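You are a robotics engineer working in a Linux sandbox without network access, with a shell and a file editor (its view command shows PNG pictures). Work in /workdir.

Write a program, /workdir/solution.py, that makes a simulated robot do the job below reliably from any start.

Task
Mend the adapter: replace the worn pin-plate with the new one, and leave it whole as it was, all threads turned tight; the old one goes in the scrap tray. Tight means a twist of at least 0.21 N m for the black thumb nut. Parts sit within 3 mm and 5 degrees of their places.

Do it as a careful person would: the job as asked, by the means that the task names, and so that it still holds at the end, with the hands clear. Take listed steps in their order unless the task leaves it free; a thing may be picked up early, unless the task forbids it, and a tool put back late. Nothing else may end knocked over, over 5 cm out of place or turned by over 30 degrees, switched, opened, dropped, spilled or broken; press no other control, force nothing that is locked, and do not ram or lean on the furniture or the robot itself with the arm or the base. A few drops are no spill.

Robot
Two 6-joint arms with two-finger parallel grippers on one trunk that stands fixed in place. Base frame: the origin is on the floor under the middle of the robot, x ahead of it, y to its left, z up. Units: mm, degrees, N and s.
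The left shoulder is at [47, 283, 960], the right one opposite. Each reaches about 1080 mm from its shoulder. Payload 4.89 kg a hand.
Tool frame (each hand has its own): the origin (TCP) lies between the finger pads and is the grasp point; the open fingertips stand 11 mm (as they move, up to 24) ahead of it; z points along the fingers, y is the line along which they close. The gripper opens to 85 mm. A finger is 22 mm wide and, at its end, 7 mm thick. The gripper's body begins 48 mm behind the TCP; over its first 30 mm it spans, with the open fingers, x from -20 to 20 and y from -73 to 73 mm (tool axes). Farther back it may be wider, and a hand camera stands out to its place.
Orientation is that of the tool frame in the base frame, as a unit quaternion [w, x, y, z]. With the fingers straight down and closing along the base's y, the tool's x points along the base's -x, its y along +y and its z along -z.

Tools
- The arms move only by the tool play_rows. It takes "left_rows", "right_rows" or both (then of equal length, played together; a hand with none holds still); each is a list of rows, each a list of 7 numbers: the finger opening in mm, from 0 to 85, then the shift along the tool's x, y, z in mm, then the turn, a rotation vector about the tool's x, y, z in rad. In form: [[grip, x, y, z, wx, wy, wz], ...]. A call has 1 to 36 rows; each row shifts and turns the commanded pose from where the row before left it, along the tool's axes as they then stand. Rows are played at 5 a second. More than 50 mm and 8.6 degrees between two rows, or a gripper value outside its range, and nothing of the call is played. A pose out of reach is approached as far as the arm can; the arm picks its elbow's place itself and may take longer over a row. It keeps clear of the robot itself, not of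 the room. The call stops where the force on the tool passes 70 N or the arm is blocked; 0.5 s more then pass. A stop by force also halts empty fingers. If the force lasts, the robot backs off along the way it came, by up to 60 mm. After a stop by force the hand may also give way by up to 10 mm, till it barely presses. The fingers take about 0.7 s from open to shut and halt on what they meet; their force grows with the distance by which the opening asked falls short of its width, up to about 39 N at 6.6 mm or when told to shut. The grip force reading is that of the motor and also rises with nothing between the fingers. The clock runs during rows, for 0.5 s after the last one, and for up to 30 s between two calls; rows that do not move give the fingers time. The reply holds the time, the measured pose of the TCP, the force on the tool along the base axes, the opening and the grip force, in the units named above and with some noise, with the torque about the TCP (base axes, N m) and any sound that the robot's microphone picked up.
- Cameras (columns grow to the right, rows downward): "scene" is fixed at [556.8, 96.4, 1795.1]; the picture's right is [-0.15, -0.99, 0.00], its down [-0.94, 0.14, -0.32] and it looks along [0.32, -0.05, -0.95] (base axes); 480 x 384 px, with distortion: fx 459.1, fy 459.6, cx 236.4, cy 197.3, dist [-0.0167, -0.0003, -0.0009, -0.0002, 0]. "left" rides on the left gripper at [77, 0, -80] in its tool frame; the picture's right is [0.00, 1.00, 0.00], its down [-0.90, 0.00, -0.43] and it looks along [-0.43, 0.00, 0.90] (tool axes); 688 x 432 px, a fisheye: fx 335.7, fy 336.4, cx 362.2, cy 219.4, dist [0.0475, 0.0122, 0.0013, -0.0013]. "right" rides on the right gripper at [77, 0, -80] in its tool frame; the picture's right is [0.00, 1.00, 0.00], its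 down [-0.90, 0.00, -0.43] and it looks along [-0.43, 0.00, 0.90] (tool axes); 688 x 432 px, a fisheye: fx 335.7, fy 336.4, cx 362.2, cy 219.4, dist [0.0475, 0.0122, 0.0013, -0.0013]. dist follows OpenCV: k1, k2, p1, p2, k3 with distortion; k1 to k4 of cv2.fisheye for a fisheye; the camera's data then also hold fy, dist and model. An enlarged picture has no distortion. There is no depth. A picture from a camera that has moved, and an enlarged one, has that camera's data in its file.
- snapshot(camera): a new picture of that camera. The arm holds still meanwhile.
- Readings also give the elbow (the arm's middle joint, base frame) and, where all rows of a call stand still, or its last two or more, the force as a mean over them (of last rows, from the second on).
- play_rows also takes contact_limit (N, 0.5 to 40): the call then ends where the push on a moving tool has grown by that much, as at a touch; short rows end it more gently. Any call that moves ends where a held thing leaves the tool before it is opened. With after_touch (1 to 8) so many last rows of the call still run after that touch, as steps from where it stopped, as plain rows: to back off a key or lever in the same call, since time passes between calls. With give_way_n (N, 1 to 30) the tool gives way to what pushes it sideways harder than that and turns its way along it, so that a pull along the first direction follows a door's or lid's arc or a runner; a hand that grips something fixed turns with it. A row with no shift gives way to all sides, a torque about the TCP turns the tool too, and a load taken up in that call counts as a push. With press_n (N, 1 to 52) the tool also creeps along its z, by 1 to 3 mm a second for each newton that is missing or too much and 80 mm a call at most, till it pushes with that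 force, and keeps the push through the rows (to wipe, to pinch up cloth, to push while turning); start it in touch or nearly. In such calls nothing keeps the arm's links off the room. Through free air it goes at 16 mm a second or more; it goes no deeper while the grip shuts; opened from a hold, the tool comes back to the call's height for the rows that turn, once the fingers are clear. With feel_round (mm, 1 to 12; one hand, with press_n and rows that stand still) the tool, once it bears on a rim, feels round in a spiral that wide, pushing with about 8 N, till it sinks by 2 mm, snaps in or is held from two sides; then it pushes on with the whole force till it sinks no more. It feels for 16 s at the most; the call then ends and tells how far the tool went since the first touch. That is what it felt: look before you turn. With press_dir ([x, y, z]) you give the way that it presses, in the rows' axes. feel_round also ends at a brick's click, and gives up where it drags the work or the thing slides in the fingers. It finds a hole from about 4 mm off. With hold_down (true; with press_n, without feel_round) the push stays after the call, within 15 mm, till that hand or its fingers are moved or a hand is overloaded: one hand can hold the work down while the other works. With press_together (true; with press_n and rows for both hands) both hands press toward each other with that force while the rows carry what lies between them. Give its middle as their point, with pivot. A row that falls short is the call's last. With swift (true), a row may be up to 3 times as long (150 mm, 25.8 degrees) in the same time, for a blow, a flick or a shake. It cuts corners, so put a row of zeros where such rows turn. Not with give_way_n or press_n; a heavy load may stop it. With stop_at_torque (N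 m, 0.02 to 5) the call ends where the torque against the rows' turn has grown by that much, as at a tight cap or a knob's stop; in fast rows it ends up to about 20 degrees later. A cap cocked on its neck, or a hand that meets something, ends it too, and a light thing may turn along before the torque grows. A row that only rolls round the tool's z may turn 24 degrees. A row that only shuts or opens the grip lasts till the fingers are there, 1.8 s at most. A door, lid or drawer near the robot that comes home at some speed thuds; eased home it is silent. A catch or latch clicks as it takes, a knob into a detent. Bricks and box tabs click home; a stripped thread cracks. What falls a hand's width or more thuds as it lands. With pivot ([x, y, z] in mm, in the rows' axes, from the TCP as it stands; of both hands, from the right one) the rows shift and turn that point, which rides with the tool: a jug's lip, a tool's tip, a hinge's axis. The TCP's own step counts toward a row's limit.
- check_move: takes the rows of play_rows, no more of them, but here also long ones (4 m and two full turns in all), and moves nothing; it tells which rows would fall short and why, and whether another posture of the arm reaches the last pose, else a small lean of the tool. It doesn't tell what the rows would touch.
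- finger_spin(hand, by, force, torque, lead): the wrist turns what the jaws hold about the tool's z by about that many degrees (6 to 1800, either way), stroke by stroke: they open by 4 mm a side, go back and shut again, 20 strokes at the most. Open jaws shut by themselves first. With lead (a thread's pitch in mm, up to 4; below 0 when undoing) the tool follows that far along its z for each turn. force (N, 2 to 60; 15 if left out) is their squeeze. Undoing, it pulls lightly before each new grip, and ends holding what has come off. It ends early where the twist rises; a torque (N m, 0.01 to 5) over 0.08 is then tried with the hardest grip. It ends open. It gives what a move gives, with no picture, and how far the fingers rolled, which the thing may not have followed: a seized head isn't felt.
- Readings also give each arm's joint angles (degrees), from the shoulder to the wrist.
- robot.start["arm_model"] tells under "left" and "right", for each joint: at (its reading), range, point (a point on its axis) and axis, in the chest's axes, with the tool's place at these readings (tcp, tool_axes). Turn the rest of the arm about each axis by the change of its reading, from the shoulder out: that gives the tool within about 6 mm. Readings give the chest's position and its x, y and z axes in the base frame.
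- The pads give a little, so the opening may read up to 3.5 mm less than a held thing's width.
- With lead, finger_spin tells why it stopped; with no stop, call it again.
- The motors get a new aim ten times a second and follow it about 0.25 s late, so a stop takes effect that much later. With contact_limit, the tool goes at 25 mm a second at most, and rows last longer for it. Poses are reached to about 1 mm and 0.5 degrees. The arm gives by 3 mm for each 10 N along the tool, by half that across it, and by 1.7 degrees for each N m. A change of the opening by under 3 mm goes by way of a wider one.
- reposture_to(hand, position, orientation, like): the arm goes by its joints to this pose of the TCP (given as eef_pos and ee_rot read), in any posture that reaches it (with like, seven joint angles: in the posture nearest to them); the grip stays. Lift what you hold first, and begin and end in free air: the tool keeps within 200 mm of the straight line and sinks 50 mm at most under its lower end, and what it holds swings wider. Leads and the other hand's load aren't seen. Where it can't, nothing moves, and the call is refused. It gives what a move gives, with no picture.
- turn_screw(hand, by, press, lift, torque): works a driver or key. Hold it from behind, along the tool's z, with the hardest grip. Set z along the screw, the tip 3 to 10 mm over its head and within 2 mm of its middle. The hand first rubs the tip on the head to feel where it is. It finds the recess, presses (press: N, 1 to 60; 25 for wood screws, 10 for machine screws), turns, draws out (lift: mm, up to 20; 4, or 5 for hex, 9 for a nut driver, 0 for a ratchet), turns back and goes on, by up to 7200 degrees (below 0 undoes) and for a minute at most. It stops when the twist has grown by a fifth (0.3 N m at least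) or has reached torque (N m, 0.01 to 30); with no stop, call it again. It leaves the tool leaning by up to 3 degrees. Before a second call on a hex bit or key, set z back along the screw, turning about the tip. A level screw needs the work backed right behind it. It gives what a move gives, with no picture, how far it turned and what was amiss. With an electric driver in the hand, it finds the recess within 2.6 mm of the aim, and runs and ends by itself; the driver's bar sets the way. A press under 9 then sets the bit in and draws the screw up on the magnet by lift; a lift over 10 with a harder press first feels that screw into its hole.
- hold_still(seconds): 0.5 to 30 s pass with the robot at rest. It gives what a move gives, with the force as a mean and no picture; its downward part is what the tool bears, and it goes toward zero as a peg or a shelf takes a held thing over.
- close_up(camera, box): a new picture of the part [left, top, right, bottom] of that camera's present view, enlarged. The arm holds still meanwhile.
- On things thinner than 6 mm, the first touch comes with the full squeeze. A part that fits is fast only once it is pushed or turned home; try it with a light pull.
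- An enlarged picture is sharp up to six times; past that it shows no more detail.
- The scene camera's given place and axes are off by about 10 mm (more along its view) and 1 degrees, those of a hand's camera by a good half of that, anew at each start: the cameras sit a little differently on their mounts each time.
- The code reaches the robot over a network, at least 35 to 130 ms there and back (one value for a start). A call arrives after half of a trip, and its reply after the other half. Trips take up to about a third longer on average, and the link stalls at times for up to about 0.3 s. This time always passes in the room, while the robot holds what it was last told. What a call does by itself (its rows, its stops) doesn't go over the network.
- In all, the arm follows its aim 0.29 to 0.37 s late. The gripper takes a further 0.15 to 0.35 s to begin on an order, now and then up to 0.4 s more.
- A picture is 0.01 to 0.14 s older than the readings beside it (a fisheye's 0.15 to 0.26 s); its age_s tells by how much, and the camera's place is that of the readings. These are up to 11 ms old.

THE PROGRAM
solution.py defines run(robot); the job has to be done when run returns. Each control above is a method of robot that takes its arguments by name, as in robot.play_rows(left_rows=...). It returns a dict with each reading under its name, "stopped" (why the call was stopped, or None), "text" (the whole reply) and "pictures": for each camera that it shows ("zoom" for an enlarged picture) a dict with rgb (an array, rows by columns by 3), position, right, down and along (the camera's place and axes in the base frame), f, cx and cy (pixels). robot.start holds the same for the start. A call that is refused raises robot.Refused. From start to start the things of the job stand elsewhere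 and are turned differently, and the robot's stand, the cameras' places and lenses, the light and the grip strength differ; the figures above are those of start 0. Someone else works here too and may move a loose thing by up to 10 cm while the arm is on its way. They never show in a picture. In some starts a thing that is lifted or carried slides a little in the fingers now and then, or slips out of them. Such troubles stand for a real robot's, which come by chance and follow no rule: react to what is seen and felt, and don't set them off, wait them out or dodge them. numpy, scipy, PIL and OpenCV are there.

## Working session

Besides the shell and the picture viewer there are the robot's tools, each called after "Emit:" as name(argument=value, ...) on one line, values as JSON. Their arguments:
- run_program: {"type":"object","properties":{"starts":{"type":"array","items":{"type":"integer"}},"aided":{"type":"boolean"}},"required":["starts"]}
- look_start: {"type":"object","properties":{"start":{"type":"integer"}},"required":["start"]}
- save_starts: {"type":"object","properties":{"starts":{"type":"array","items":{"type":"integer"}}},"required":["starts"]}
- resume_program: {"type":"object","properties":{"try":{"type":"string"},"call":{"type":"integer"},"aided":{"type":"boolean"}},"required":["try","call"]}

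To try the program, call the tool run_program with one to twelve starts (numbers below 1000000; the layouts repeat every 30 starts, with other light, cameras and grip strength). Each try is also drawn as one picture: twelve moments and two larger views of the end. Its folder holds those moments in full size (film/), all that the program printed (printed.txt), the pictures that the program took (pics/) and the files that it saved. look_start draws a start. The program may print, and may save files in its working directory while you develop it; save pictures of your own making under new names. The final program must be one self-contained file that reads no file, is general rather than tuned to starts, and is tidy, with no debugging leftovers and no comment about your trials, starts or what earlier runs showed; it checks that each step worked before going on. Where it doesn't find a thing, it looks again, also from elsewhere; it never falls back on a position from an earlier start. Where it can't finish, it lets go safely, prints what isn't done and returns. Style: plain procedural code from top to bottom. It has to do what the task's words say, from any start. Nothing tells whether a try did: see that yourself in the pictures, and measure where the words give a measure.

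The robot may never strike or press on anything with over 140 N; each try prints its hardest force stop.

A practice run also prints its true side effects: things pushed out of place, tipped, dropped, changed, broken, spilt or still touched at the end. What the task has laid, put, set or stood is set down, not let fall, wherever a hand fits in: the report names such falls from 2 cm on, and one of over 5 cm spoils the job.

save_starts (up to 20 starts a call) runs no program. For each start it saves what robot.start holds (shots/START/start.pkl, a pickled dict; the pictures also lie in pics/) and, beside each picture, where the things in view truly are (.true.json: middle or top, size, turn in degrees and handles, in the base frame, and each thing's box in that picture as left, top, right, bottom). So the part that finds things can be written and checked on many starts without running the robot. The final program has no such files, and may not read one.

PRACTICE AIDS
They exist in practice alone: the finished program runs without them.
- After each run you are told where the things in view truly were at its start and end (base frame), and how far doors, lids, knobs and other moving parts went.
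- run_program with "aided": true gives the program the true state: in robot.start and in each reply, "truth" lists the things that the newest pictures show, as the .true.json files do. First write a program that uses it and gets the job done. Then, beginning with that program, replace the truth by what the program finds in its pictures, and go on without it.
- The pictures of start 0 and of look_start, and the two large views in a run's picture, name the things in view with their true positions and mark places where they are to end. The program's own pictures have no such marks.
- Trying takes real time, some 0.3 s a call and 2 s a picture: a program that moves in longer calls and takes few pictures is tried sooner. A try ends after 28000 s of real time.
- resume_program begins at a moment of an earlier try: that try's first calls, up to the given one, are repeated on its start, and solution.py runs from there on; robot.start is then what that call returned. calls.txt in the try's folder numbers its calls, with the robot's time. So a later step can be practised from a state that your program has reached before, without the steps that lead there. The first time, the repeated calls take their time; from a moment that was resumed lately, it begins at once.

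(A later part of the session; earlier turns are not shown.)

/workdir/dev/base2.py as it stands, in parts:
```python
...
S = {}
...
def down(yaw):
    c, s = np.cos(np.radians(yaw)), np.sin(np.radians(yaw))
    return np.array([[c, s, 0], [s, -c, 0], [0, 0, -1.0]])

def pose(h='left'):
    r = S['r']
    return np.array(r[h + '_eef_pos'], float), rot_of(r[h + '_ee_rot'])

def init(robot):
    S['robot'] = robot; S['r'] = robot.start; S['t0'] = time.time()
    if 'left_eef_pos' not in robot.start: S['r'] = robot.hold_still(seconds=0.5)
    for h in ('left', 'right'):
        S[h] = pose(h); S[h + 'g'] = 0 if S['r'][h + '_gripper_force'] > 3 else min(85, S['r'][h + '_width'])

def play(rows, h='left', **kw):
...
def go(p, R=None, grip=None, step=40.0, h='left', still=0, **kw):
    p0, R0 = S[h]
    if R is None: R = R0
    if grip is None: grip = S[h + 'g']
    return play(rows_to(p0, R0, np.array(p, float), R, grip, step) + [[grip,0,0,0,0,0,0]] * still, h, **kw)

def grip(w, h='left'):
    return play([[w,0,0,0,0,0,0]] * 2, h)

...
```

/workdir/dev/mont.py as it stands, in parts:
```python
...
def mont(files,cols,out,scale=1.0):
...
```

```bash
cd /workdir && grep -n close_up runs/006_start0/calls.txt | head -3; sed -n 62,80p runs/006_start0/printed.txt | grep -v '49.0, 852' | cut -c1-150; cat dev/base2.py > solution.py; cat >> solution.py <<'E'

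def nut():
    return [(t['centre'], t['yaw'], t['tilt']) for t in S['r']['truth'] if 'nut' in t['name'] and abs(t['centre'][1]-49)>3]
def b(tag):
    r = S['r']; p, R = pose()
    print(tag, r['time'], '(%.0f)' % (time.time() - S['t0']), p, 'q6', r['left_joint angles'][6], 'F', r['left_ft_force'], 'M', r['left_moment'], 'w', r['left_width'], nut(), (r['stopped'] or '')[:60], r.get('sound', ''))
def turn_q6(want):
    q = S['r']['left_joint angles']
    a = want - q[6]; n = int(np.ceil(abs(a) / 23))
    play([[S['leftg'],0,0,0,0,0,-np.radians(a / n)]] * n)

def run(robot):
    init(robot)
    go([770, 200, 830], down(180), 85)
    for w in (85, 60, 50, 30):
        go([770, 200, 772], None, w, still=2)
        go([770, 200, 745], step=1.5, contact_limit=2); b('tip %d' % w)
        go([770, 200, 772])
    go([770, 200, 830]); go([771, 20, 830], None, 46); go([771, 20, 767], step=15); grip(0); b('grip')
    go([771, 20, 895]); go([885, 161, 895], down(180))
    turn_q6(168)
    for dx in (3, 2, 1.2, 0):
        go([885 + dx, 161, 886], still=2); b('over %s' % dx)
        go([885 + dx, 161, 872], step=1, contact_limit=4); b('touch')
        if dx: go([885 + dx, 161, 888])
    p, R = S['left']; go([885, 161, p[2] - 1]); b('preload')
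    for k in range(10):
        r = play([[0,0,0,1.25*23.8/360,0,0,np.radians(23.8)]] * 14 + [[0]*7]*2, stop_at_torque=0.12); b('stroke')
        if r['stopped']: print(r['text'].split('\n')[0], r['stopped']); break
        if k == 0:
            play([[0,0,0,-3,0,0,0]] + [[0]*7]*3); b('pull'); play([[0,0,0,3,0,0,0]])
        play([[40,0,0,0,0,0,0]]*2 + [[40,0,0,0,0,0,-np.radians(23.8)]] * 14 + [[0]*7]*2)
    play([[40,0,0,0,0,0,0]]*2); turn_q6(100); grip(0)
    for k in range(26):
        play([[0,0,0,0,0,0,np.radians(3)]] + [[0]*7]*3); b('t%d' % k)
        extra = [l for l in S['r']['text'].split('\n') if not l.startswith(('left', 'right', 'chest', 'time'))]
        if extra: print(extra)
E
```

```text
36:36 88.2 s close_up
44:44 100.9 s close_up
81:81 187.2 s close_up
   T black thumb nut [885.0, 161.0, 860.0] 83.0 0 [852.0, 868.0]
pull t 88.1 (175) [885.5 161.2 882.3] yaw -23.90 z [-0.002 -0.002] F [0.5, 0.8, -0.6] M [0.0, -0.03, -0.02] w 29.4 38.7 []
   T black thumb nut [885.0, 161.0, 862.0] 83.0 0 [854.0, 870.0]
lift t 89.3 (179) [885.4 161.3 896.1] yaw -23.90 z [-0.002 -0.002] F [0.2, -0.1, -0.6] M [-0.01, 0.0, 0.0] w 29.4 39.4 []
   T black thumb nut [885.0, 161.0, 876.0] 83.0 0 [868.0, 884.0]
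above t 95.2 (190) [771.3  18.8 773.9] yaw -179.89 z [ 0.002 -0.002] F [-0.6, -1.2, 0.1] M [0.0, 0.0, -0.03] w 29.4 38.9 []
   T black thumb nut [771.0, 19.0, 753.0] -73.0 0 [745.0, 761.0]
put t 97.8 (193) [770.8  20.1 768.3] yaw -179.89 z [ 0.002 -0.002] F [-0.4, -0.1, 0.4] M [-0.02, -0.01, 0.02] w 29.4 39.0 ["stopped in row 10 (left ha
   T black thumb nut [771.0, 20.0, 748.0] -73.0 0 [740.0, 756.0]
open t 99.3 (195) [770.8  20.1 768.3] yaw -179.89 z [ 0.002 -0.002] F [-0.1, -0.2, 0.0] M [-0.03, -0.04, 0.04] w 46.3 0.0 []
   T black thumb nut [771.0, 20.0, 748.0] -73.0 0 [740.0, 756.0]
up t 100.8 (196) [770.7  20.  827.6] yaw -179.89 z [ 0.002 -0.002] F [-0.3, 0.1, 0.3] M [0.0, 0.03, 0.02] w 46.3 0.0 []
   T black thumb nut [771.0, 20.0, 748.0] -73.0 0 [740.0, 756.0]
```

Emit:
resume_program(try="006_start0", call=43, aided=true)

```text
start 0: the program ran to its end; ended at 262 s after 76 calls; force stops 0; side effects: ad nut0 is still touched; picture: runs/007_start0/film.png
truly, at the start (base frame, mm): pin-plate middle [900.0, 374.0, 751.0], turned 75.0 degrees; white guide plate middle [885.0, 105.0, 811.0], turned -90.0 degrees; green reference board middle [885.0, 105.0, 819.0], turned -90.0 degrees; red hold-down bridge middle [885.0, 105.0, 828.0], turned -90.0 degrees; black thumb nut middle [885.0, 161.0, 852.0], turned -90.0 degrees; black thumb nut middle [885.0, 49.0, 852.0], turned -90.0 degrees; worn pin-plate middle [885.0, 105.0, 801.0], turned -90.0 degrees; scrap tray top [895.0, -205.0, 744.0], turned -90.0 degrees
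truly, at the end (base frame, mm): pin-plate middle [900.0, 374.0, 751.0], turned 75.0 degrees; white guide plate middle [885.0, 105.0, 811.0], turned -90.0 degrees; green reference board middle [885.0, 105.0, 819.0], turned -90.0 degrees; red hold-down bridge middle [885.0, 105.0, 828.0], turned -90.0 degrees; black thumb nut middle [884.0, 161.0, 852.0], turned 40.0 degrees; black thumb nut middle [885.0, 49.0, 852.0], turned -90.0 degrees; worn pin-plate middle [885.0, 105.0, 801.0], turned -90.0 degrees; scrap tray top [895.0, -205.0, 744.0], turned -90.0 degrees; adapter base middle [883.0, 105.0, 798.0], turned -90.0 degrees; adapter leaflet middle [1165.0, 88.0, 873.0], turned -82.0 degrees; scrap tray middle [895.0, -205.0, 757.0], turned -90.0 degrees; carton of heat sleeves middle [1175.0, 425.0, 762.0], turned -88.0 degrees
3, 0.23, 0.31] w 28.6 [([884.0, 161.0, 852.0], 56.0, 0)]  
t7 234.4 (217) [884.5 161.5 868.3] q6 76.4 F [5.0, -1.6, 0.3] M [0.06, -0.22, 0.27] w 28.6 [([884.0, 161.0, 852.0], 54.0, 0)]  
t8 235.9 (220) [884.6 161.6 868.3] q6 73.6 F [5.2, -0.3, 0.0] M [0.1, -0.2, 0.3] w 29.4 [([884.0, 161.0, 852.0], 52.0, 0)]  
t9 237.4 (224) [884.6 161.7 868.3] q6 70.6 F [2.3, -0.7, 0.6] M [-0.03, -0.18, 0.37] w 29.4 [([884.0, 161.0, 852.0], 49.0, 0)]  
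t10 239.0 (228) [884.7 161.8 868.3] q6 67.6 F [4.5, -2.1, 0.4] M [0.0, -0.06, 0.37] w 29.4 [([884.0, 161.0, 852.0], 47.0, 0)]  
t11 240.5 (232) [884.6 161.6 868.3] q6 64.8 F [2.8, 1.4, 1.3] M [0.0, 0.1, 0.47] w 29.4 [([884.0, 161.0, 852.0], 45.0, 0)]  
t12 242.0 (236) [884.6 161.5 868.3] q6 61.8 F [4.8, -1.2, -0.3] M [0.03, -0.19, 0.44] w 29.4 [([884.0, 161.0, 852.0], 43.0, 0)]  
t13 243.5 (240) [884.4 161.3 868.3] q6 58.6 F [5.1, -1.2, -0.6] M [0.07, 0.0, 0.35] w 29.6 [([884.0, 161.0, 852.0], 43.0, 0)]  
t14 245.0 (244) [884.5 161.3 868.2] q6 55.5 F [1.2, -2.5, 0.3] M [-0.05, -0.12, 0.28] w 29.6 [([884.0, 161.0, 852.0], 42.0, 0)]  
t15 246.5 (248) [884.7 161.5 868.1] q6 52.4 F [0.1, -0.6, 0.6] M [-0.12, -0.11, 0.32] w 30.0 [([884.0, 161.0, 852.0], 42.0, 0)]  
t16 248.0 (253) [884.2 161.2 868.2] q6 49.4 F [1.9, -0.9, 1.0] M [-0.06, -0.06, 0.27] w 30.0 [([884.0, 161.0, 852.0], 42.0, 0)]  
t17 249.6 (257) [883.9 160.9 868.1] q6 46.3 F [4.3, -0.6, 0.2] M [0.08, 0.08, 0.23] w 29.5 [([884.0, 161.0, 852.0], 42.0, 0)]  
t18 251.1 (262) [883.9 160.9 868.2] q6 43.5 F [-0.8, -0.1, 0.8] M [0.12, 0.17, 0.16] w 29.5 [([884.0, 161.0, 852.0], 42.0, 0)]  
t19 252.6 (265) [884.  161.  868.2] q6 40.0 F [0.1, 0.1, 1.1] M [0.14, 0.17, 0.1] w 29.2 [([884.0, 161.0, 852.0], 41.0, 0)]  
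t20 254.1 (270) [884.4 161.3 868.2] q6 37.2 F [0.1, -3.5, 0.4] M [-0.13, -0.15, 0.18] w 29.2 [([884.0, 161.0, 852.0], 41.0, 0)]  
t21 255.6 (274) [884.6 161.2 868.3] q6 34.5 F [-0.4, 0.4, 1.3] M [-0.11, 0.04, 0.36] w 28.8 [([884.0, 161.0, 852.0], 41.0, 0)]  
t22 257.1 (278) [884.5 161.2 868.3] q6 31.7 F [0.8, -1.2, -0.1] M [0.26, -0.04, 0.34] w 29.4 [([884.0, 161.0, 852.0], 41.0, 0)]  
t23 258.6 (283) [884.6 161.2 868.2] q6 28.7 F [-0.3, -0.8, -0.2] M [-0.37, 0.0, 0.38] w 29.6 [([884.0, 161.0, 852.0], 40.0, 0)]  
t24 260.1 (287) [884.6 161.2 868.2] q6 25.7 F [0.9, -1.1, 0.4] M [0.14, -0.09, 0.33] w 29.6 [([884.0, 161.0, 852.0], 40.0, 0)]  
t25 261.6 (291) [884.6 161.2 868.1] q6 22.4 F [0.2, 1.7, 0.8] M [0.06, 0.05, 0.38] w 29.6 [([884.0, 161.0, 852.0], 40.0, 0)]
```

```bash
cd /workdir; ls runs; head -34 runs/007*/printed.txt | cut -c1-230
```

```text
003_start0
004_start0
005_start0
006_start0
007_start0
tip 85 108.2 (5) [769.3 200.3 750.9] q6 6.9 F [-0.2, 0.4, 0.5] M [0.02, -0.01, 0.0] w 85.6 [([771.0, 20.0, 748.0], -73.0, 0)] stopped in row 17 (left hand): the force on the tool changed 
tip 60 113.6 (9) [769.5 199.1 759. ] q6 6.9 F [-0.3, 0.4, -0.1] M [0.0, 0.01, -0.01] w 59.9 [([771.0, 20.0, 748.0], -73.0, 0)] stopped in row 11 (left hand): the force on the tool changed 
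tip 50 118.7 (12) [770.8 200.9 761.1] q6 6.8 F [0.2, -0.2, 0.5] M [-0.01, 0.04, -0.01] w 49.9 [([771.0, 20.0, 748.0], -73.0, 0)] stopped in row 10 (left hand): the force on the tool changed 
tip 30 123.4 (15) [769.5 200.  763.5] q6 6.9 F [-0.4, 0.0, 1.0] M [0.03, 0.02, 0.0] w 30.2 [([771.0, 20.0, 748.0], -73.0, 0)] stopped in row 7 (left hand): the force on the tool changed  
grip 130.6 (21) [769.8  19.9 767.1] q6 20.0 F [0.4, -0.3, 0.7] M [0.03, -0.01, 0.01] w 29.3 [([771.0, 20.0, 748.0], -73.0, 2)]  
over 3 137.4 (30) [888.9 160.3 886.8] q6 167.6 F [-0.8, 1.0, -1.6] M [0.02, 0.0, 0.0] w 29.3 [([888.0, 161.0, 868.0], 85.0, 2)]  
touch 139.7 (35) [888.8 160.  882.3] q6 167.6 F [0.0, -0.3, 0.2] M [-0.02, 0.04, -0.04] w 29.3 [([888.0, 161.0, 863.0], 85.0, 2)] stopped in row 9 (left hand): the force on the tool changed  
over 2 141.9 (38) [887.  161.4 885.3] q6 167.6 F [-0.2, -0.3, -0.6] M [-0.03, 0.02, -0.01] w 29.3 [([886.0, 162.0, 866.0], 85.0, 2)]  
touch 144.1 (42) [886.4 160.9 881.6] q6 167.6 F [-0.5, -0.7, 0.1] M [-0.03, 0.03, -0.01] w 29.3 [([886.0, 161.0, 863.0], 85.0, 2)] stopped in row 8 (left hand): the force on the tool changed  
over 1.2 146.3 (45) [886.1 160.6 886.2] q6 167.6 F [-0.2, -0.1, -0.1] M [-0.02, 0.03, 0.01] w 29.3 [([885.0, 161.0, 867.0], 85.0, 2)]  
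touch 148.6 (49) [886.5 161.2 882.2] q6 167.6 F [-0.1, -0.4, 0.8] M [0.0, -0.01, 0.0] w 29.3 [([886.0, 162.0, 864.0], 85.0, 0)] stopped in row 9 (left hand): the force on the tool changed  
over 0 150.8 (53) [885.5 161.4 885.4] q6 167.6 F [0.8, 0.2, 0.0] M [0.0, 0.0, 0.0] w 29.3 [([885.0, 162.0, 867.0], 85.0, 0)]  
touch 153.2 (57) [885.3 160.6 877.7] q6 167.6 F [-0.4, 0.5, 0.4] M [0.02, 0.02, -0.02] w 29.3 [([884.0, 161.0, 859.0], 85.0, 0)] stopped in row 9 (left hand): the force on the tool changed  
preload 154.2 (59) [885.3 160.6 877.7] q6 167.6 F [0.5, 0.4, 2.8] M [-0.01, 0.05, 0.03] w 29.3 [([884.0, 161.0, 859.0], 85.0, 0)]  
stroke 158.1 (70) [885.3 161.3 876.7] q6 -165.8 F [-0.4, 2.3, 2.5] M [-0.08, -0.13, 0.0] w 29.3 [([884.0, 161.0, 858.0], 112.0, 0)]  
pull 159.6 (74) [885.4 161.3 876.7] q6 -165.6 F [-1.3, 0.5, -4.7] M [0.0, -0.17, -0.02] w 29.3 [([884.0, 161.0, 858.0], 112.0, 0)]  
stroke 170.1 (90) [885.4 161.5 874.4] q6 -165.5 F [0.2, 2.9, 0.3] M [-0.13, -0.22, 0.02] w 29.3 [([884.0, 161.0, 857.0], 139.0, 0)]  
stroke 179.7 (105) [884.9 161.2 872.6] q6 -165.5 F [-0.1, -1.3, 0.4] M [-0.08, -0.01, -0.04] w 29.3 [([884.0, 161.0, 856.0], 167.0, 0)]  
stroke 189.1 (122) [884.7 161.2 871.6] q6 -165.7 F [-6.2, -0.1, 1.3] M [-0.04, -0.02, -0.01] w 29.4 [([884.0, 161.0, 855.0], -166.0, 0)]  
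stroke 199.4 (142) [884.8 161.1 870.6] q6 -165.7 F [-6.1, 0.2, 2.1] M [0.0, 0.0, 0.01] w 29.4 [([884.0, 161.0, 854.0], -139.0, 0)]  
stroke 209.2 (164) [884.6 161.3 869.1] q6 -165.7 F [-3.6, 1.9, 2.6] M [-0.02, -0.04, 0.03] w 29.9 [([884.0, 161.0, 852.0], -113.0, 0)]  
stroke 217.5 (179) [884.4 161.3 868.1] q6 -7.3 F [1.9, 1.5, -0.1] M [0.08, 0.06, -0.11] w 29.9 [([884.0, 161.0, 852.0], 73.0, 0)] stopped in row 9 (left hand): the torque grew by the amount  
time: 217.5 stopped in row 9 (left hand): the torque grew by the amount asked; the commanded pose is now the measured one
t0 223.8 (190) [884.6 161.4 868.4] q6 97.2 F [1.5, -0.6, 2.4] M [-0.09, 0.08, 0.14] w 29.2 [([884.0, 161.0, 852.0], 72.0, 0)]  
t1 225.3 (194) [884.6 161.4 868.4] q6 94.3 F [1.8, -0.9, -0.1] M [-0.05, 0.23, 0.1] w 29.2 [([884.0, 161.0, 852.0], 69.0, 0)]  
t2 226.9 (198) [884.6 161.4 868.4] q6 91.2 F [0.7, 0.4, 0.3] M [0.06, -0.25, 0.13] w 29.2 [([884.0, 161.0, 852.0], 66.0, 0)]  
t3 228.4 (202) [884.6 161.4 868.4] q6 88.4 F [-0.3, -0.6, 0.7] M [0.18, 0.16, 0.13] w 28.6 [([884.0, 161.0, 852.0], 64.0, 0)]  
t4 229.9 (206) [884.5 161.4 868.4] q6 85.4 F [-1.3, 3.5, 1.0] M [-0.05, -0.06, 0.27] w 28.6 [([884.0, 161.0, 852.0], 61.0, 0)]  
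t5 231.4 (210) [884.5 161.5 868.4] q6 82.4 F [3.9, -0.1, 1.3] M [0.04, 0.11, 0.2] w 28.6 [([884.0, 161.0, 852.0], 59.0, 0)]  
t6 232.9 (213) [884.5 161.4 868.3] q6 79.5 F [1.9, 0.9, 0.7] M [0.03, 0.23, 0.31] w 28.6 [([884.0, 161.0, 852.0], 56.0, 0)]  
t7 234.4 (217) [884.5 161.5 868.3] q6 76.4 F [5.0, -1.6, 0.3] M [0.06, -0.22, 0.27] w 28.6 [([884.0, 161.0, 852.0], 54.0, 0)]  
t8 235.9 (220) [884.6 161.6 868.3] q6 73.6 F [5.2, -0.3, 0.0] M [0.1, -0.2, 0.3] w 29.4 [([884.0, 161.0, 852.0], 52.0, 0)]  
t9 237.4 (224) [884.6 161.7 868.3] q6 70.6 F [2.3, -0.7, 0.6] M [-0.03, -0.18, 0.37] w 29.4 [([884.0, 161.0, 852.0], 49.0, 0)]  
t10 239.0 (228) [884.7 161.8 868.3] q6 67.6 F [4.5, -2.1, 0.4] M [0.0, -0.06, 0.37] w 29.4 [([884.0, 161.0, 852.0], 47.0, 0)]  
```

```bash
cd /workdir && mkdir -p src && cat > src/a_geom.py <<'E'
"""Replace the worn pin-plate of the board adapter and put the old one in the scrap tray.

Things are located by fitting their outlines to pictures from the hand cameras, whose mounts
are measured first. A pose is a 4 x 4 matrix; lengths are in mm and angles in degrees.
"""
import cv2
import numpy as np
from numpy.linalg import inv, norm
from scipy.spatial.transform import Rotation

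HANDS = ('left', 'right')
BENCH_GUESS = 740.0      # usual bench height; the real one is measured
POST_X = 56.0            # the posts stand this far from the adapter's middle
POST_TOP = 115.0
THREAD = 7.0             # how far a nut runs on its thread
PITCH = 1.25
TWIST_AIM = 0.33         # N m
TWIST_ENOUGH = 0.25      # N m: the 0.21 asked for, and the sensor's noise
CLEAR = 10.0             # kept over the posts on the way
GOOD_FIT = 0.6           # share of a thing's outline that a picture has to confirm

world = {}


# ---------------------------------------------------------------- geometry

def pose(shift=(0, 0, 0), turn=(0, 0, 0)):
    """The pose with this position and this rotation vector."""
    matrix = np.eye(4)
    matrix[:3, :3] = cv2.Rodrigues(np.radians(np.array(turn, float)))[0]
    matrix[:3, 3] = shift
    return matrix


def turn_of(matrix):
    return Rotation.from_matrix(matrix[:3, :3]).as_rotvec(degrees=True)


def yaw_of(matrix):
    return np.degrees(np.arctan2(matrix[1, 0], matrix[0, 0]))


def tilt_of(matrix):
    return np.degrees(np.arccos(np.clip(matrix[2, 2], -1, 1)))


def raised(matrix, height):
    return pose((0, 0, height)) @ matrix


def apply(matrix, points):
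    return np.asarray(points, float) @ matrix[:3, :3].T + matrix[:3, 3]


def unit(vectors):
    return vectors / np.maximum(norm(vectors, axis=-1, keepdims=True), 1e-9)


def prism(polygon, low, high, bevel):
    """A convex solid: its corners, its face planes and points along its edges.

    Each edge point comes with the edge's direction and the normals of its two faces.
    """
    count = len(polygon)
    foot, top = np.c_[polygon, np.full(count, low)], np.c_[polygon, np.full(count, high)]
    up = np.array([0.0, 0.0, 1.0])
    sides = unit(np.cross(np.roll(foot, -1, 0) - foot, up))
    edges = []
    for i in range(count):
        j = (i + 1) % count
        for a, b, other in ((top[i], top[j], up), (foot[i], foot[j], -up),
                            (foot[j], top[j], sides[j])):
            steps = max(1, round(norm(b - a) / 2.5))
            edges += [(a + (b - a) * (k + 0.5) / steps, unit(b - a), sides[i], other)
                      for k in range(steps)]
    return {'corners': np.r_[foot, top], 'normals': np.r_[sides, [up, -up]], 'bevel': bevel,
            'offsets': np.r_[np.sum(sides * foot, 1), high, -low], 'edges': np.array(edges)}


def block(xs, ys, zs, bevel=0.3):
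    (x0, x1), (y0, y1) = sorted(xs), sorted(ys)
    return prism(np.array([[x0, y0], [x1, y0], [x1, y1], [x0, y1]], float), *zs, bevel)


def circle(count):
    angles = np.arange(count) * 2 * np.pi / count
    return np.c_[np.cos(angles), np.sin(angles)]


def rod(x, radius, zs, sides=8, bevel=0.0):
    return prism([x, 0] + circle(sides) * radius / np.cos(np.pi / sides), *zs, bevel)


def bores(zs, *holes):
    """Points on the rims of holes given as (x, y, radius), each with the rim's direction."""
    return np.array([((x + radius * c, y + radius * s, z), (-s, c, 0))
                     for x, y, radius in holes for z in zs for c, s in circle(20)]
                    ).reshape(-1, 2, 3)


# Each thing in its own frame: the origin under its middle, x toward the post with the collar.
# body: the solids that have its colours; extras: its other solids; seat: its place on the base;
# hold: the width, foot and top of what the fingers take; entry: the height over its seat from
# which it is free.
PIN_PLATE = {'body': [block((-70, 70), (-25, 25), (0, 12))], 'extras': [],
             'rims': bores((0, 12), (POST_X, 0, 7.0), (-POST_X, 0, 4.8)),
             'seat': (0, 0, 50), 'entry': POST_TOP - 50, 'hold': (50, 0, 12)}
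NUT = {'body': [rod(0, 14.8, (5, 16), 32, 0.8), rod(0, 8, (0, 5), 16)], 'extras': [],
       'rims': bores((0, 16), (0, 0, 4.5)), 'colours': ['black'],
       'entry': POST_TOP - 104, 'hold': (29.5, 1.5, 16)}
THINGS = {
    'base': {'body': [block((-90, 90), (-57.5, 57.5), (3, 38), 2.5)],
             'extras': [block((-68, 68), (-20, 20), (38, 50)),
                        rod(POST_X, 4, (50, POST_TOP)), rod(-POST_X, 4, (50, POST_TOP))],
             'rims': bores(()), 'colours': ['white'], 'seat': (0, 0, 0)},
    'worn pin-plate': dict(PIN_PLATE, colours=['brown']),
    'new pin-plate': dict(PIN_PLATE, colours=['yellow']),
    'guide plate': {'body': [block((-70, 70), (-27, 27), (0, 10))], 'extras': [],
                    'rims': bores((0, 10), (POST_X, 0, 6.7), (-POST_X, 0, 4.8)),
                    'colours': ['white', 'green'],
                    'seat': (0, 0, 62), 'entry': POST_TOP - 62, 'hold': (54, 0, 10)},
    'board': {'body': [block((-34, 34), (-22, 22), (0, 1.6))],
              'extras': [block((-12, 12), (-11, 11), (1.6, 13.6), 0.8),
                         block((22, 30), (12, 19), (1.6, 2.8)),
                         block((-33, -26), (8, 20), (1.6, 7.6))],
              'rims': bores((0, 1.6), (28, -15.5, 2.8), (-28, -15.5, 2.8)), 'colours': ['green'],
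              'seat': (0, 0, 72), 'entry': 8, 'hold': (22, 2, 13.6)},
    'bridge': {'body': [block((-70, 70), (-12, 12), (22, 32), 0.6),
                        block((44, 68), (-12, 12), (0, 22), 0.6),
                        block((-68, -44), (-12, 12), (0, 22), 0.6)], 'extras': [],
               'rims': bores((0, 32), (POST_X, 0, 5.2), (-POST_X, 0, 5.2)), 'colours': ['red'],
               'seat': (0, 0, 72), 'entry': POST_TOP - 72, 'hold': (24, 16, 32)},
    'first nut': dict(NUT, seat=(POST_X, 0, 104)),
    'second nut': dict(NUT, seat=(-POST_X, 0, 104)),
    'scrap tray': {'body': [block((-100, 100), (-60, 60), (0, 4))]
                   + [block((-100, 100), (56 * s, 60 * s), (0, 35)) for s in (1, -1)]
                   + [block((96 * s, 100 * s), (-60, 60), (0, 35)) for s in (1, -1)],
                   'extras': [], 'rims': bores(()), 'colours': ['red']},
}
NUTS = ('first nut', 'second nut')
AS_FOUND = ('base', 'worn pin-plate', 'guide plate', 'board', 'bridge') + NUTS


def solids_of(name):
    return THINGS[name]['body'] + THINGS[name]['extras']


def corners_of(name, at):
    return apply(at, np.vstack([solid['corners'] for solid in solids_of(name)]))


def middle_of(name):
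    corners = np.vstack([solid['corners'] for solid in THINGS[name]['body']])
    return (corners.min(0) + corners.max(0)) / 2


def fingertip(opening):
    """How far the fingertips stand ahead of the TCP; they swing on links as they shut."""
    return np.sqrt(57.5 ** 2 - (opening / 2 - 5.5) ** 2) - 33.0


def finger_solids(opening):
    tip, gap = fingertip(opening), opening / 2
    return [block((-wide, wide), (side * gap, side * (gap + thick)), zs)
            for side in (1, -1)
            for wide, thick, zs in ((11, 8, (tip - 10, tip)), (11, 15, (tip - 32, tip - 10)),
                                    (20, max(31, 62 - gap), (-80, tip - 32)))]


def shaded(points, eye, solid, grown):
    """Which points the solid, grown by that much, hides from the eye (all in its frame)."""
    room = solid['offsets'] + grown - solid['normals'] @ eye
    rate = (points - eye) @ solid['normals'].T
    crossing = room / np.where(np.abs(rate) < 1e-9, 1e-9, rate)
    enters = np.where(rate <= -1e-9, crossing, 0).max(1)
    leaves = np.where(rate > -1e-9, crossing, 1).min(1)
    return enters < np.minimum(leaves, 1)


E
cat > src/b_vision.py <<'E'
# ---------------------------------------------------------------- fitting things to pictures

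def camera_of(view):
    return view['tool'] @ world['mount'][view['hand']]


def project(view, points, camera=None):
    """The pixels at which the view shows these points."""
    camera = camera_of(view) if camera is None else camera
    local = (points - camera[:3, 3]) @ camera[:3, :3]
    if view.get('model') == 'fisheye':
        aside = np.maximum(norm(local[:, :2], axis=1), 1e-9)
        angle = np.minimum(np.arctan2(aside, local[:, 2]), 1.4)
        scale = angle * np.polyval(np.r_[view['dist'][::-1], 1], angle ** 2) / aside
    else:
        scale = 1 / np.maximum(local[:, 2], 1.0)
    focal = np.array([view['f'], view.get('fy', view['f'])])
    return local[:, :2] * scale[:, None] * focal + [view['cx'], view['cy']]


def in_sight(view, points, scene):
    """Which points lie in the picture, hidden neither by the fingers nor by a thing."""
    eye = camera_of(view)[:3, 3]
    pixels = project(view, points)
    seen = np.all((pixels > 4) & (pixels < np.array(view['rgb'].shape[1::-1]) - 5), axis=1)
    screens = [(view['tool'], view['fingers'], 1.0)]
    screens += [(at, solids_of(name), -0.8) for name, at in scene.items()]
    for at, solids, grown in screens:
        back = inv(at)
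        for solid in solids:
            seen &= ~shaded(apply(back, points), apply(back, eye), solid, grown)
    return seen


def contour(view, name, scene):
    """The visible points of a thing's outline and rims, with their normals in the picture."""
    at, rims = scene[name], THINGS[name]['rims']
    eye = apply(inv(at), camera_of(view)[:3, 3])
    points, ways = [rims[:, 0]], [rims[:, 1]]
    for solid in solids_of(name):
        point, way, one, two = solid['edges'].transpose(1, 0, 2)
        sight = eye - point
        outline = np.sum(one * sight, 1) * np.sum(two * sight, 1) < 0
        out = unit(np.cross(way, sight))
        out *= np.sign(np.sum(out * (one + two), 1))[:, None]
        inset = (one + two) / (1 + np.sum(one * two, 1))[:, None]
        points.append((point + solid['bevel'] * (out - inset))[outline])
        ways.append(way[outline])
    points, ways = np.vstack(points), np.vstack(ways)
    seen = in_sight(view, apply(at, points), scene)
    points, ahead = apply(at, points[seen]), apply(at, points[seen] + 0.1 * ways[seen])
    along = unit(project(view, ahead) - project(view, points))
    return points, along[:, ::-1] * [1, -1]


def nearest_edges(view, pixels, normals, reach):
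    """How far along each normal the picture has an edge, and whether it has one at all."""
    steps = np.arange(-reach - 1.5, reach + 1.6, 0.5)
    profile = 0
    for aside in (-2, 0, 2):
        start = pixels + aside * normals[:, ::-1] * [1, -1]
        grid = (start[:, None] + steps[:, None] * normals[:, None]).astype(np.float32)
        profile += cv2.remap(view['smooth'], grid, None, cv2.INTER_CUBIC,
                             borderMode=cv2.BORDER_REPLICATE) / 3
    slope = norm(profile[:, 2:] - profile[:, :-2], axis=2)
    before, here, after = slope[:, :-2], slope[:, 1:-1], slope[:, 2:]
    steps = steps[2:-2]
    peaks = (here >= before) & (here > after) & (here > 0.02)
    merit = peaks * here * np.exp(-(steps / reach) ** 2)
    rows, best = np.arange(len(pixels)), merit.argmax(1)
    before, here, after = before[rows, best], here[rows, best], after[rows, best]
    fine = 0.25 * (after - before) / np.maximum(2 * here - before - after, 1e-9)
    return steps[best] + np.clip(fine, -0.25, 0.25), peaks[rows, best]


def match_edges(views, names, scene, reach):
    """For each view: the outline points, their normals, the edges found and which were found."""
    matches = []
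    for view in views:
        points, normals = map(np.vstack, zip(*[contour(view, name, scene) for name in names]))
        if len(points):
            pixels = project(view, points)
            offsets, found = nearest_edges(view, pixels, normals, reach)
            matches.append((view, points, normals, pixels + offsets[:, None] * normals, found))
    return matches


def support(views, guess):
    """The share of the guessed things' outline on which the pictures have an edge."""
    matches = match_edges(views, list(guess), {**world['at'], **guess}, 2)
    return sum(m[4].sum() for m in matches) / max(sum(len(m[4]) for m in matches), 25)


def fit_edges(views, guess, freedom, mount_freedom=(0,) * 6, reaches=(12, 6, 3, 2)):
    """Move the guessed things, as one, till their outline lies on the pictures' edges.

    freedom says how far the first thing may be off, along and about its own axes. With
    mount_freedom the camera's place on its hand is corrected as well. Returns the new poses.
    """
    hand, first = views[0]['hand'], next(iter(guess))
    pivot, mount = guess[first] @ pose(middle_of(first)), world['mount'][hand]
    spread = np.r_[freedom, mount_freedom].astype(float)
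    basis = np.diag(spread)[spread > 0]
    amounts = np.zeros(len(basis))

    def changes(values):
        change = values @ basis
        return (pivot @ pose(change[:3], change[3:6]) @ inv(pivot),
                mount @ pose(change[6:9], change[9:]))

    def misses(values, matches, undo):
        shift, camera = changes(values)
        return np.concatenate([
            np.sum((project(view, apply(shift @ undo, points), view['tool'] @ camera) - edges)
                   * normals, 1)[found] for view, points, normals, edges, found in matches])

    fitted = guess
    for reach in reaches:
        undo = inv(changes(amounts)[0])
        matches = match_edges(views, list(guess), {**world['at'], **fitted}, reach)
        if not matches:
            break
        miss = misses(amounts, matches, undo)
        slopes = np.array([(misses(amounts + nudge, matches, undo) - miss) / 1e-4
                           for nudge in np.eye(len(basis)) * 1e-4])
        step = np.zeros(len(basis))
        for tolerance in np.geomspace(reach, reach / 5, 8):
            weighted = slopes / (1 + ((miss + step @ slopes) / tolerance) ** 2) ** 2 / 8
            step = -np.linalg.solve(weighted @ slopes.T + np.eye(len(basis)),
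                                    weighted @ miss + amounts)
        amounts += step
        shift, world['mount'][hand] = changes(amounts)
        fitted = {name: shift @ at for name, at in guess.items()}
    return fitted


E
cat > dev/off.py <<'E'
import pickle,sys,time
exec(open('src/a_geom.py').read()); exec(open('src/b_vision.py').read())
np.set_printoptions(suppress=True,precision=2,linewidth=200)
M0=np.eye(4); M0[:3,:3]=Rotation.from_euler('ZXY',[90,-25.46,0],degrees=True).as_matrix(); M0[:3,3]=[77,0,-80]
world.update(mount={'left':M0.copy()},at={})
def load(f):
    p=pickle.load(open(f,'rb')); r=p['read']; q=r['left_ee_rot']; T=np.eye(4); T[:3,:3]=Rotation.from_quat([*q[1:],q[0]]).as_matrix(); T[:3,3]=r['left_eef_pos']
    p.update(tool=T,hand='left',fingers=finger_solids(r['left_width']),smooth=cv2.GaussianBlur(p['rgb'].astype(np.float32)/120,(0,0),0.9)); return p
def draw(view,guess):
    im=cv2.convertScaleAbs(view['rgb'][...,::-1].copy(),alpha=1.3)
    for v,P,n,e,f in match_edges([view],list(guess),{**world['at'],**guess},2):
        for (x,y),ok in zip(project(v,P),f): cv2.circle(im,(int(x*16),int(y*16)),24,(0,255,0) if ok else (255,0,255),-1,cv2.LINE_AA,4)
    return im
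def show(T): return np.r_[T[:3,3],turn_of(T@pose(turn=(0,0,-yaw_of(T))))[:2],yaw_of(T)]
E
cat > dev/t1.py <<'E'
exec(open('dev/off.py').read()); sys.path.insert(0,'dev'); from mont import mont
V=[load(f'runs/004_start0/v{k}_z.pkl') for k in (0,2,3)]+[load('runs/003_start0/c_z.pkl')]
def stack(T,names=AS_FOUND): return {n:T@pose(THINGS[n]['seat']) for n in names}
world['mount']['left']=pose((3.7,4.1,0))@M0@pose(turn=(.57,.5,-.1))
t=time.time(); g=fit_edges(V,stack(pose((885,105,740),(0,0,90))),(20,20,10,.3,.3,10),(6,6,6,1,1,1)); print(time.time()-t)
print(show(g['base']),world['mount']['left'][:3,3]-[77,0,-80],turn_of(inv(M0)@world['mount']['left']),support(V,g))
pickle.dump(world['mount'],open('dev/mount0.pkl','wb'))
world['at']=g
for n in g: print(n,[round(support([v],{n:g[n]}),2) for v in V],show(fit_edges(V,{n:g[n]},(5,5,5,3,3,3),reaches=(3,2))[n]))
mont([draw(v,g) for v in V],2,'dev/m1.png',1.15)
E
python3 dev/t1.py
```

```text
0.30626869201660156
[884.81 104.95 739.96   0.07   0.04  89.77] [3.38 4.9  1.07] [0.61 0.3  0.11] 0.940625
base [np.float64(1.0), np.float64(1.0), np.float64(1.0), np.float64(0.98)] [884.9  104.98 739.82   0.11  -0.18  89.77]
worn pin-plate [np.float64(0.98), np.float64(0.0), np.float64(0.12), np.float64(1.0)] [884.99 104.89 790.01   0.07  -0.04  89.82]
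guide plate [np.float64(1.0), np.float64(0.96), np.float64(0.98), np.float64(0.99)] [884.81 104.72 801.96   0.04  -0.29  89.75]
board [np.float64(0.85), np.float64(0.94), np.float64(0.87), np.float64(0.78)] [884.85 104.83 811.98   0.08   0.37  89.74]
bridge [np.float64(0.98), np.float64(0.96), np.float64(0.98), np.float64(0.9)] [884.82 104.86 811.98   0.06   0.13  89.8 ]
first nut [np.float64(0.97), np.float64(0.95), np.float64(0.92), np.float64(0.86)] [884.89 160.93 843.99   0.04   0.3   89.79]
second nut [np.float64(0.98), np.float64(0.88), np.float64(1.0), np.float64(0.88)] [884.58  48.92 843.82   0.21   0.29  89.71]
```

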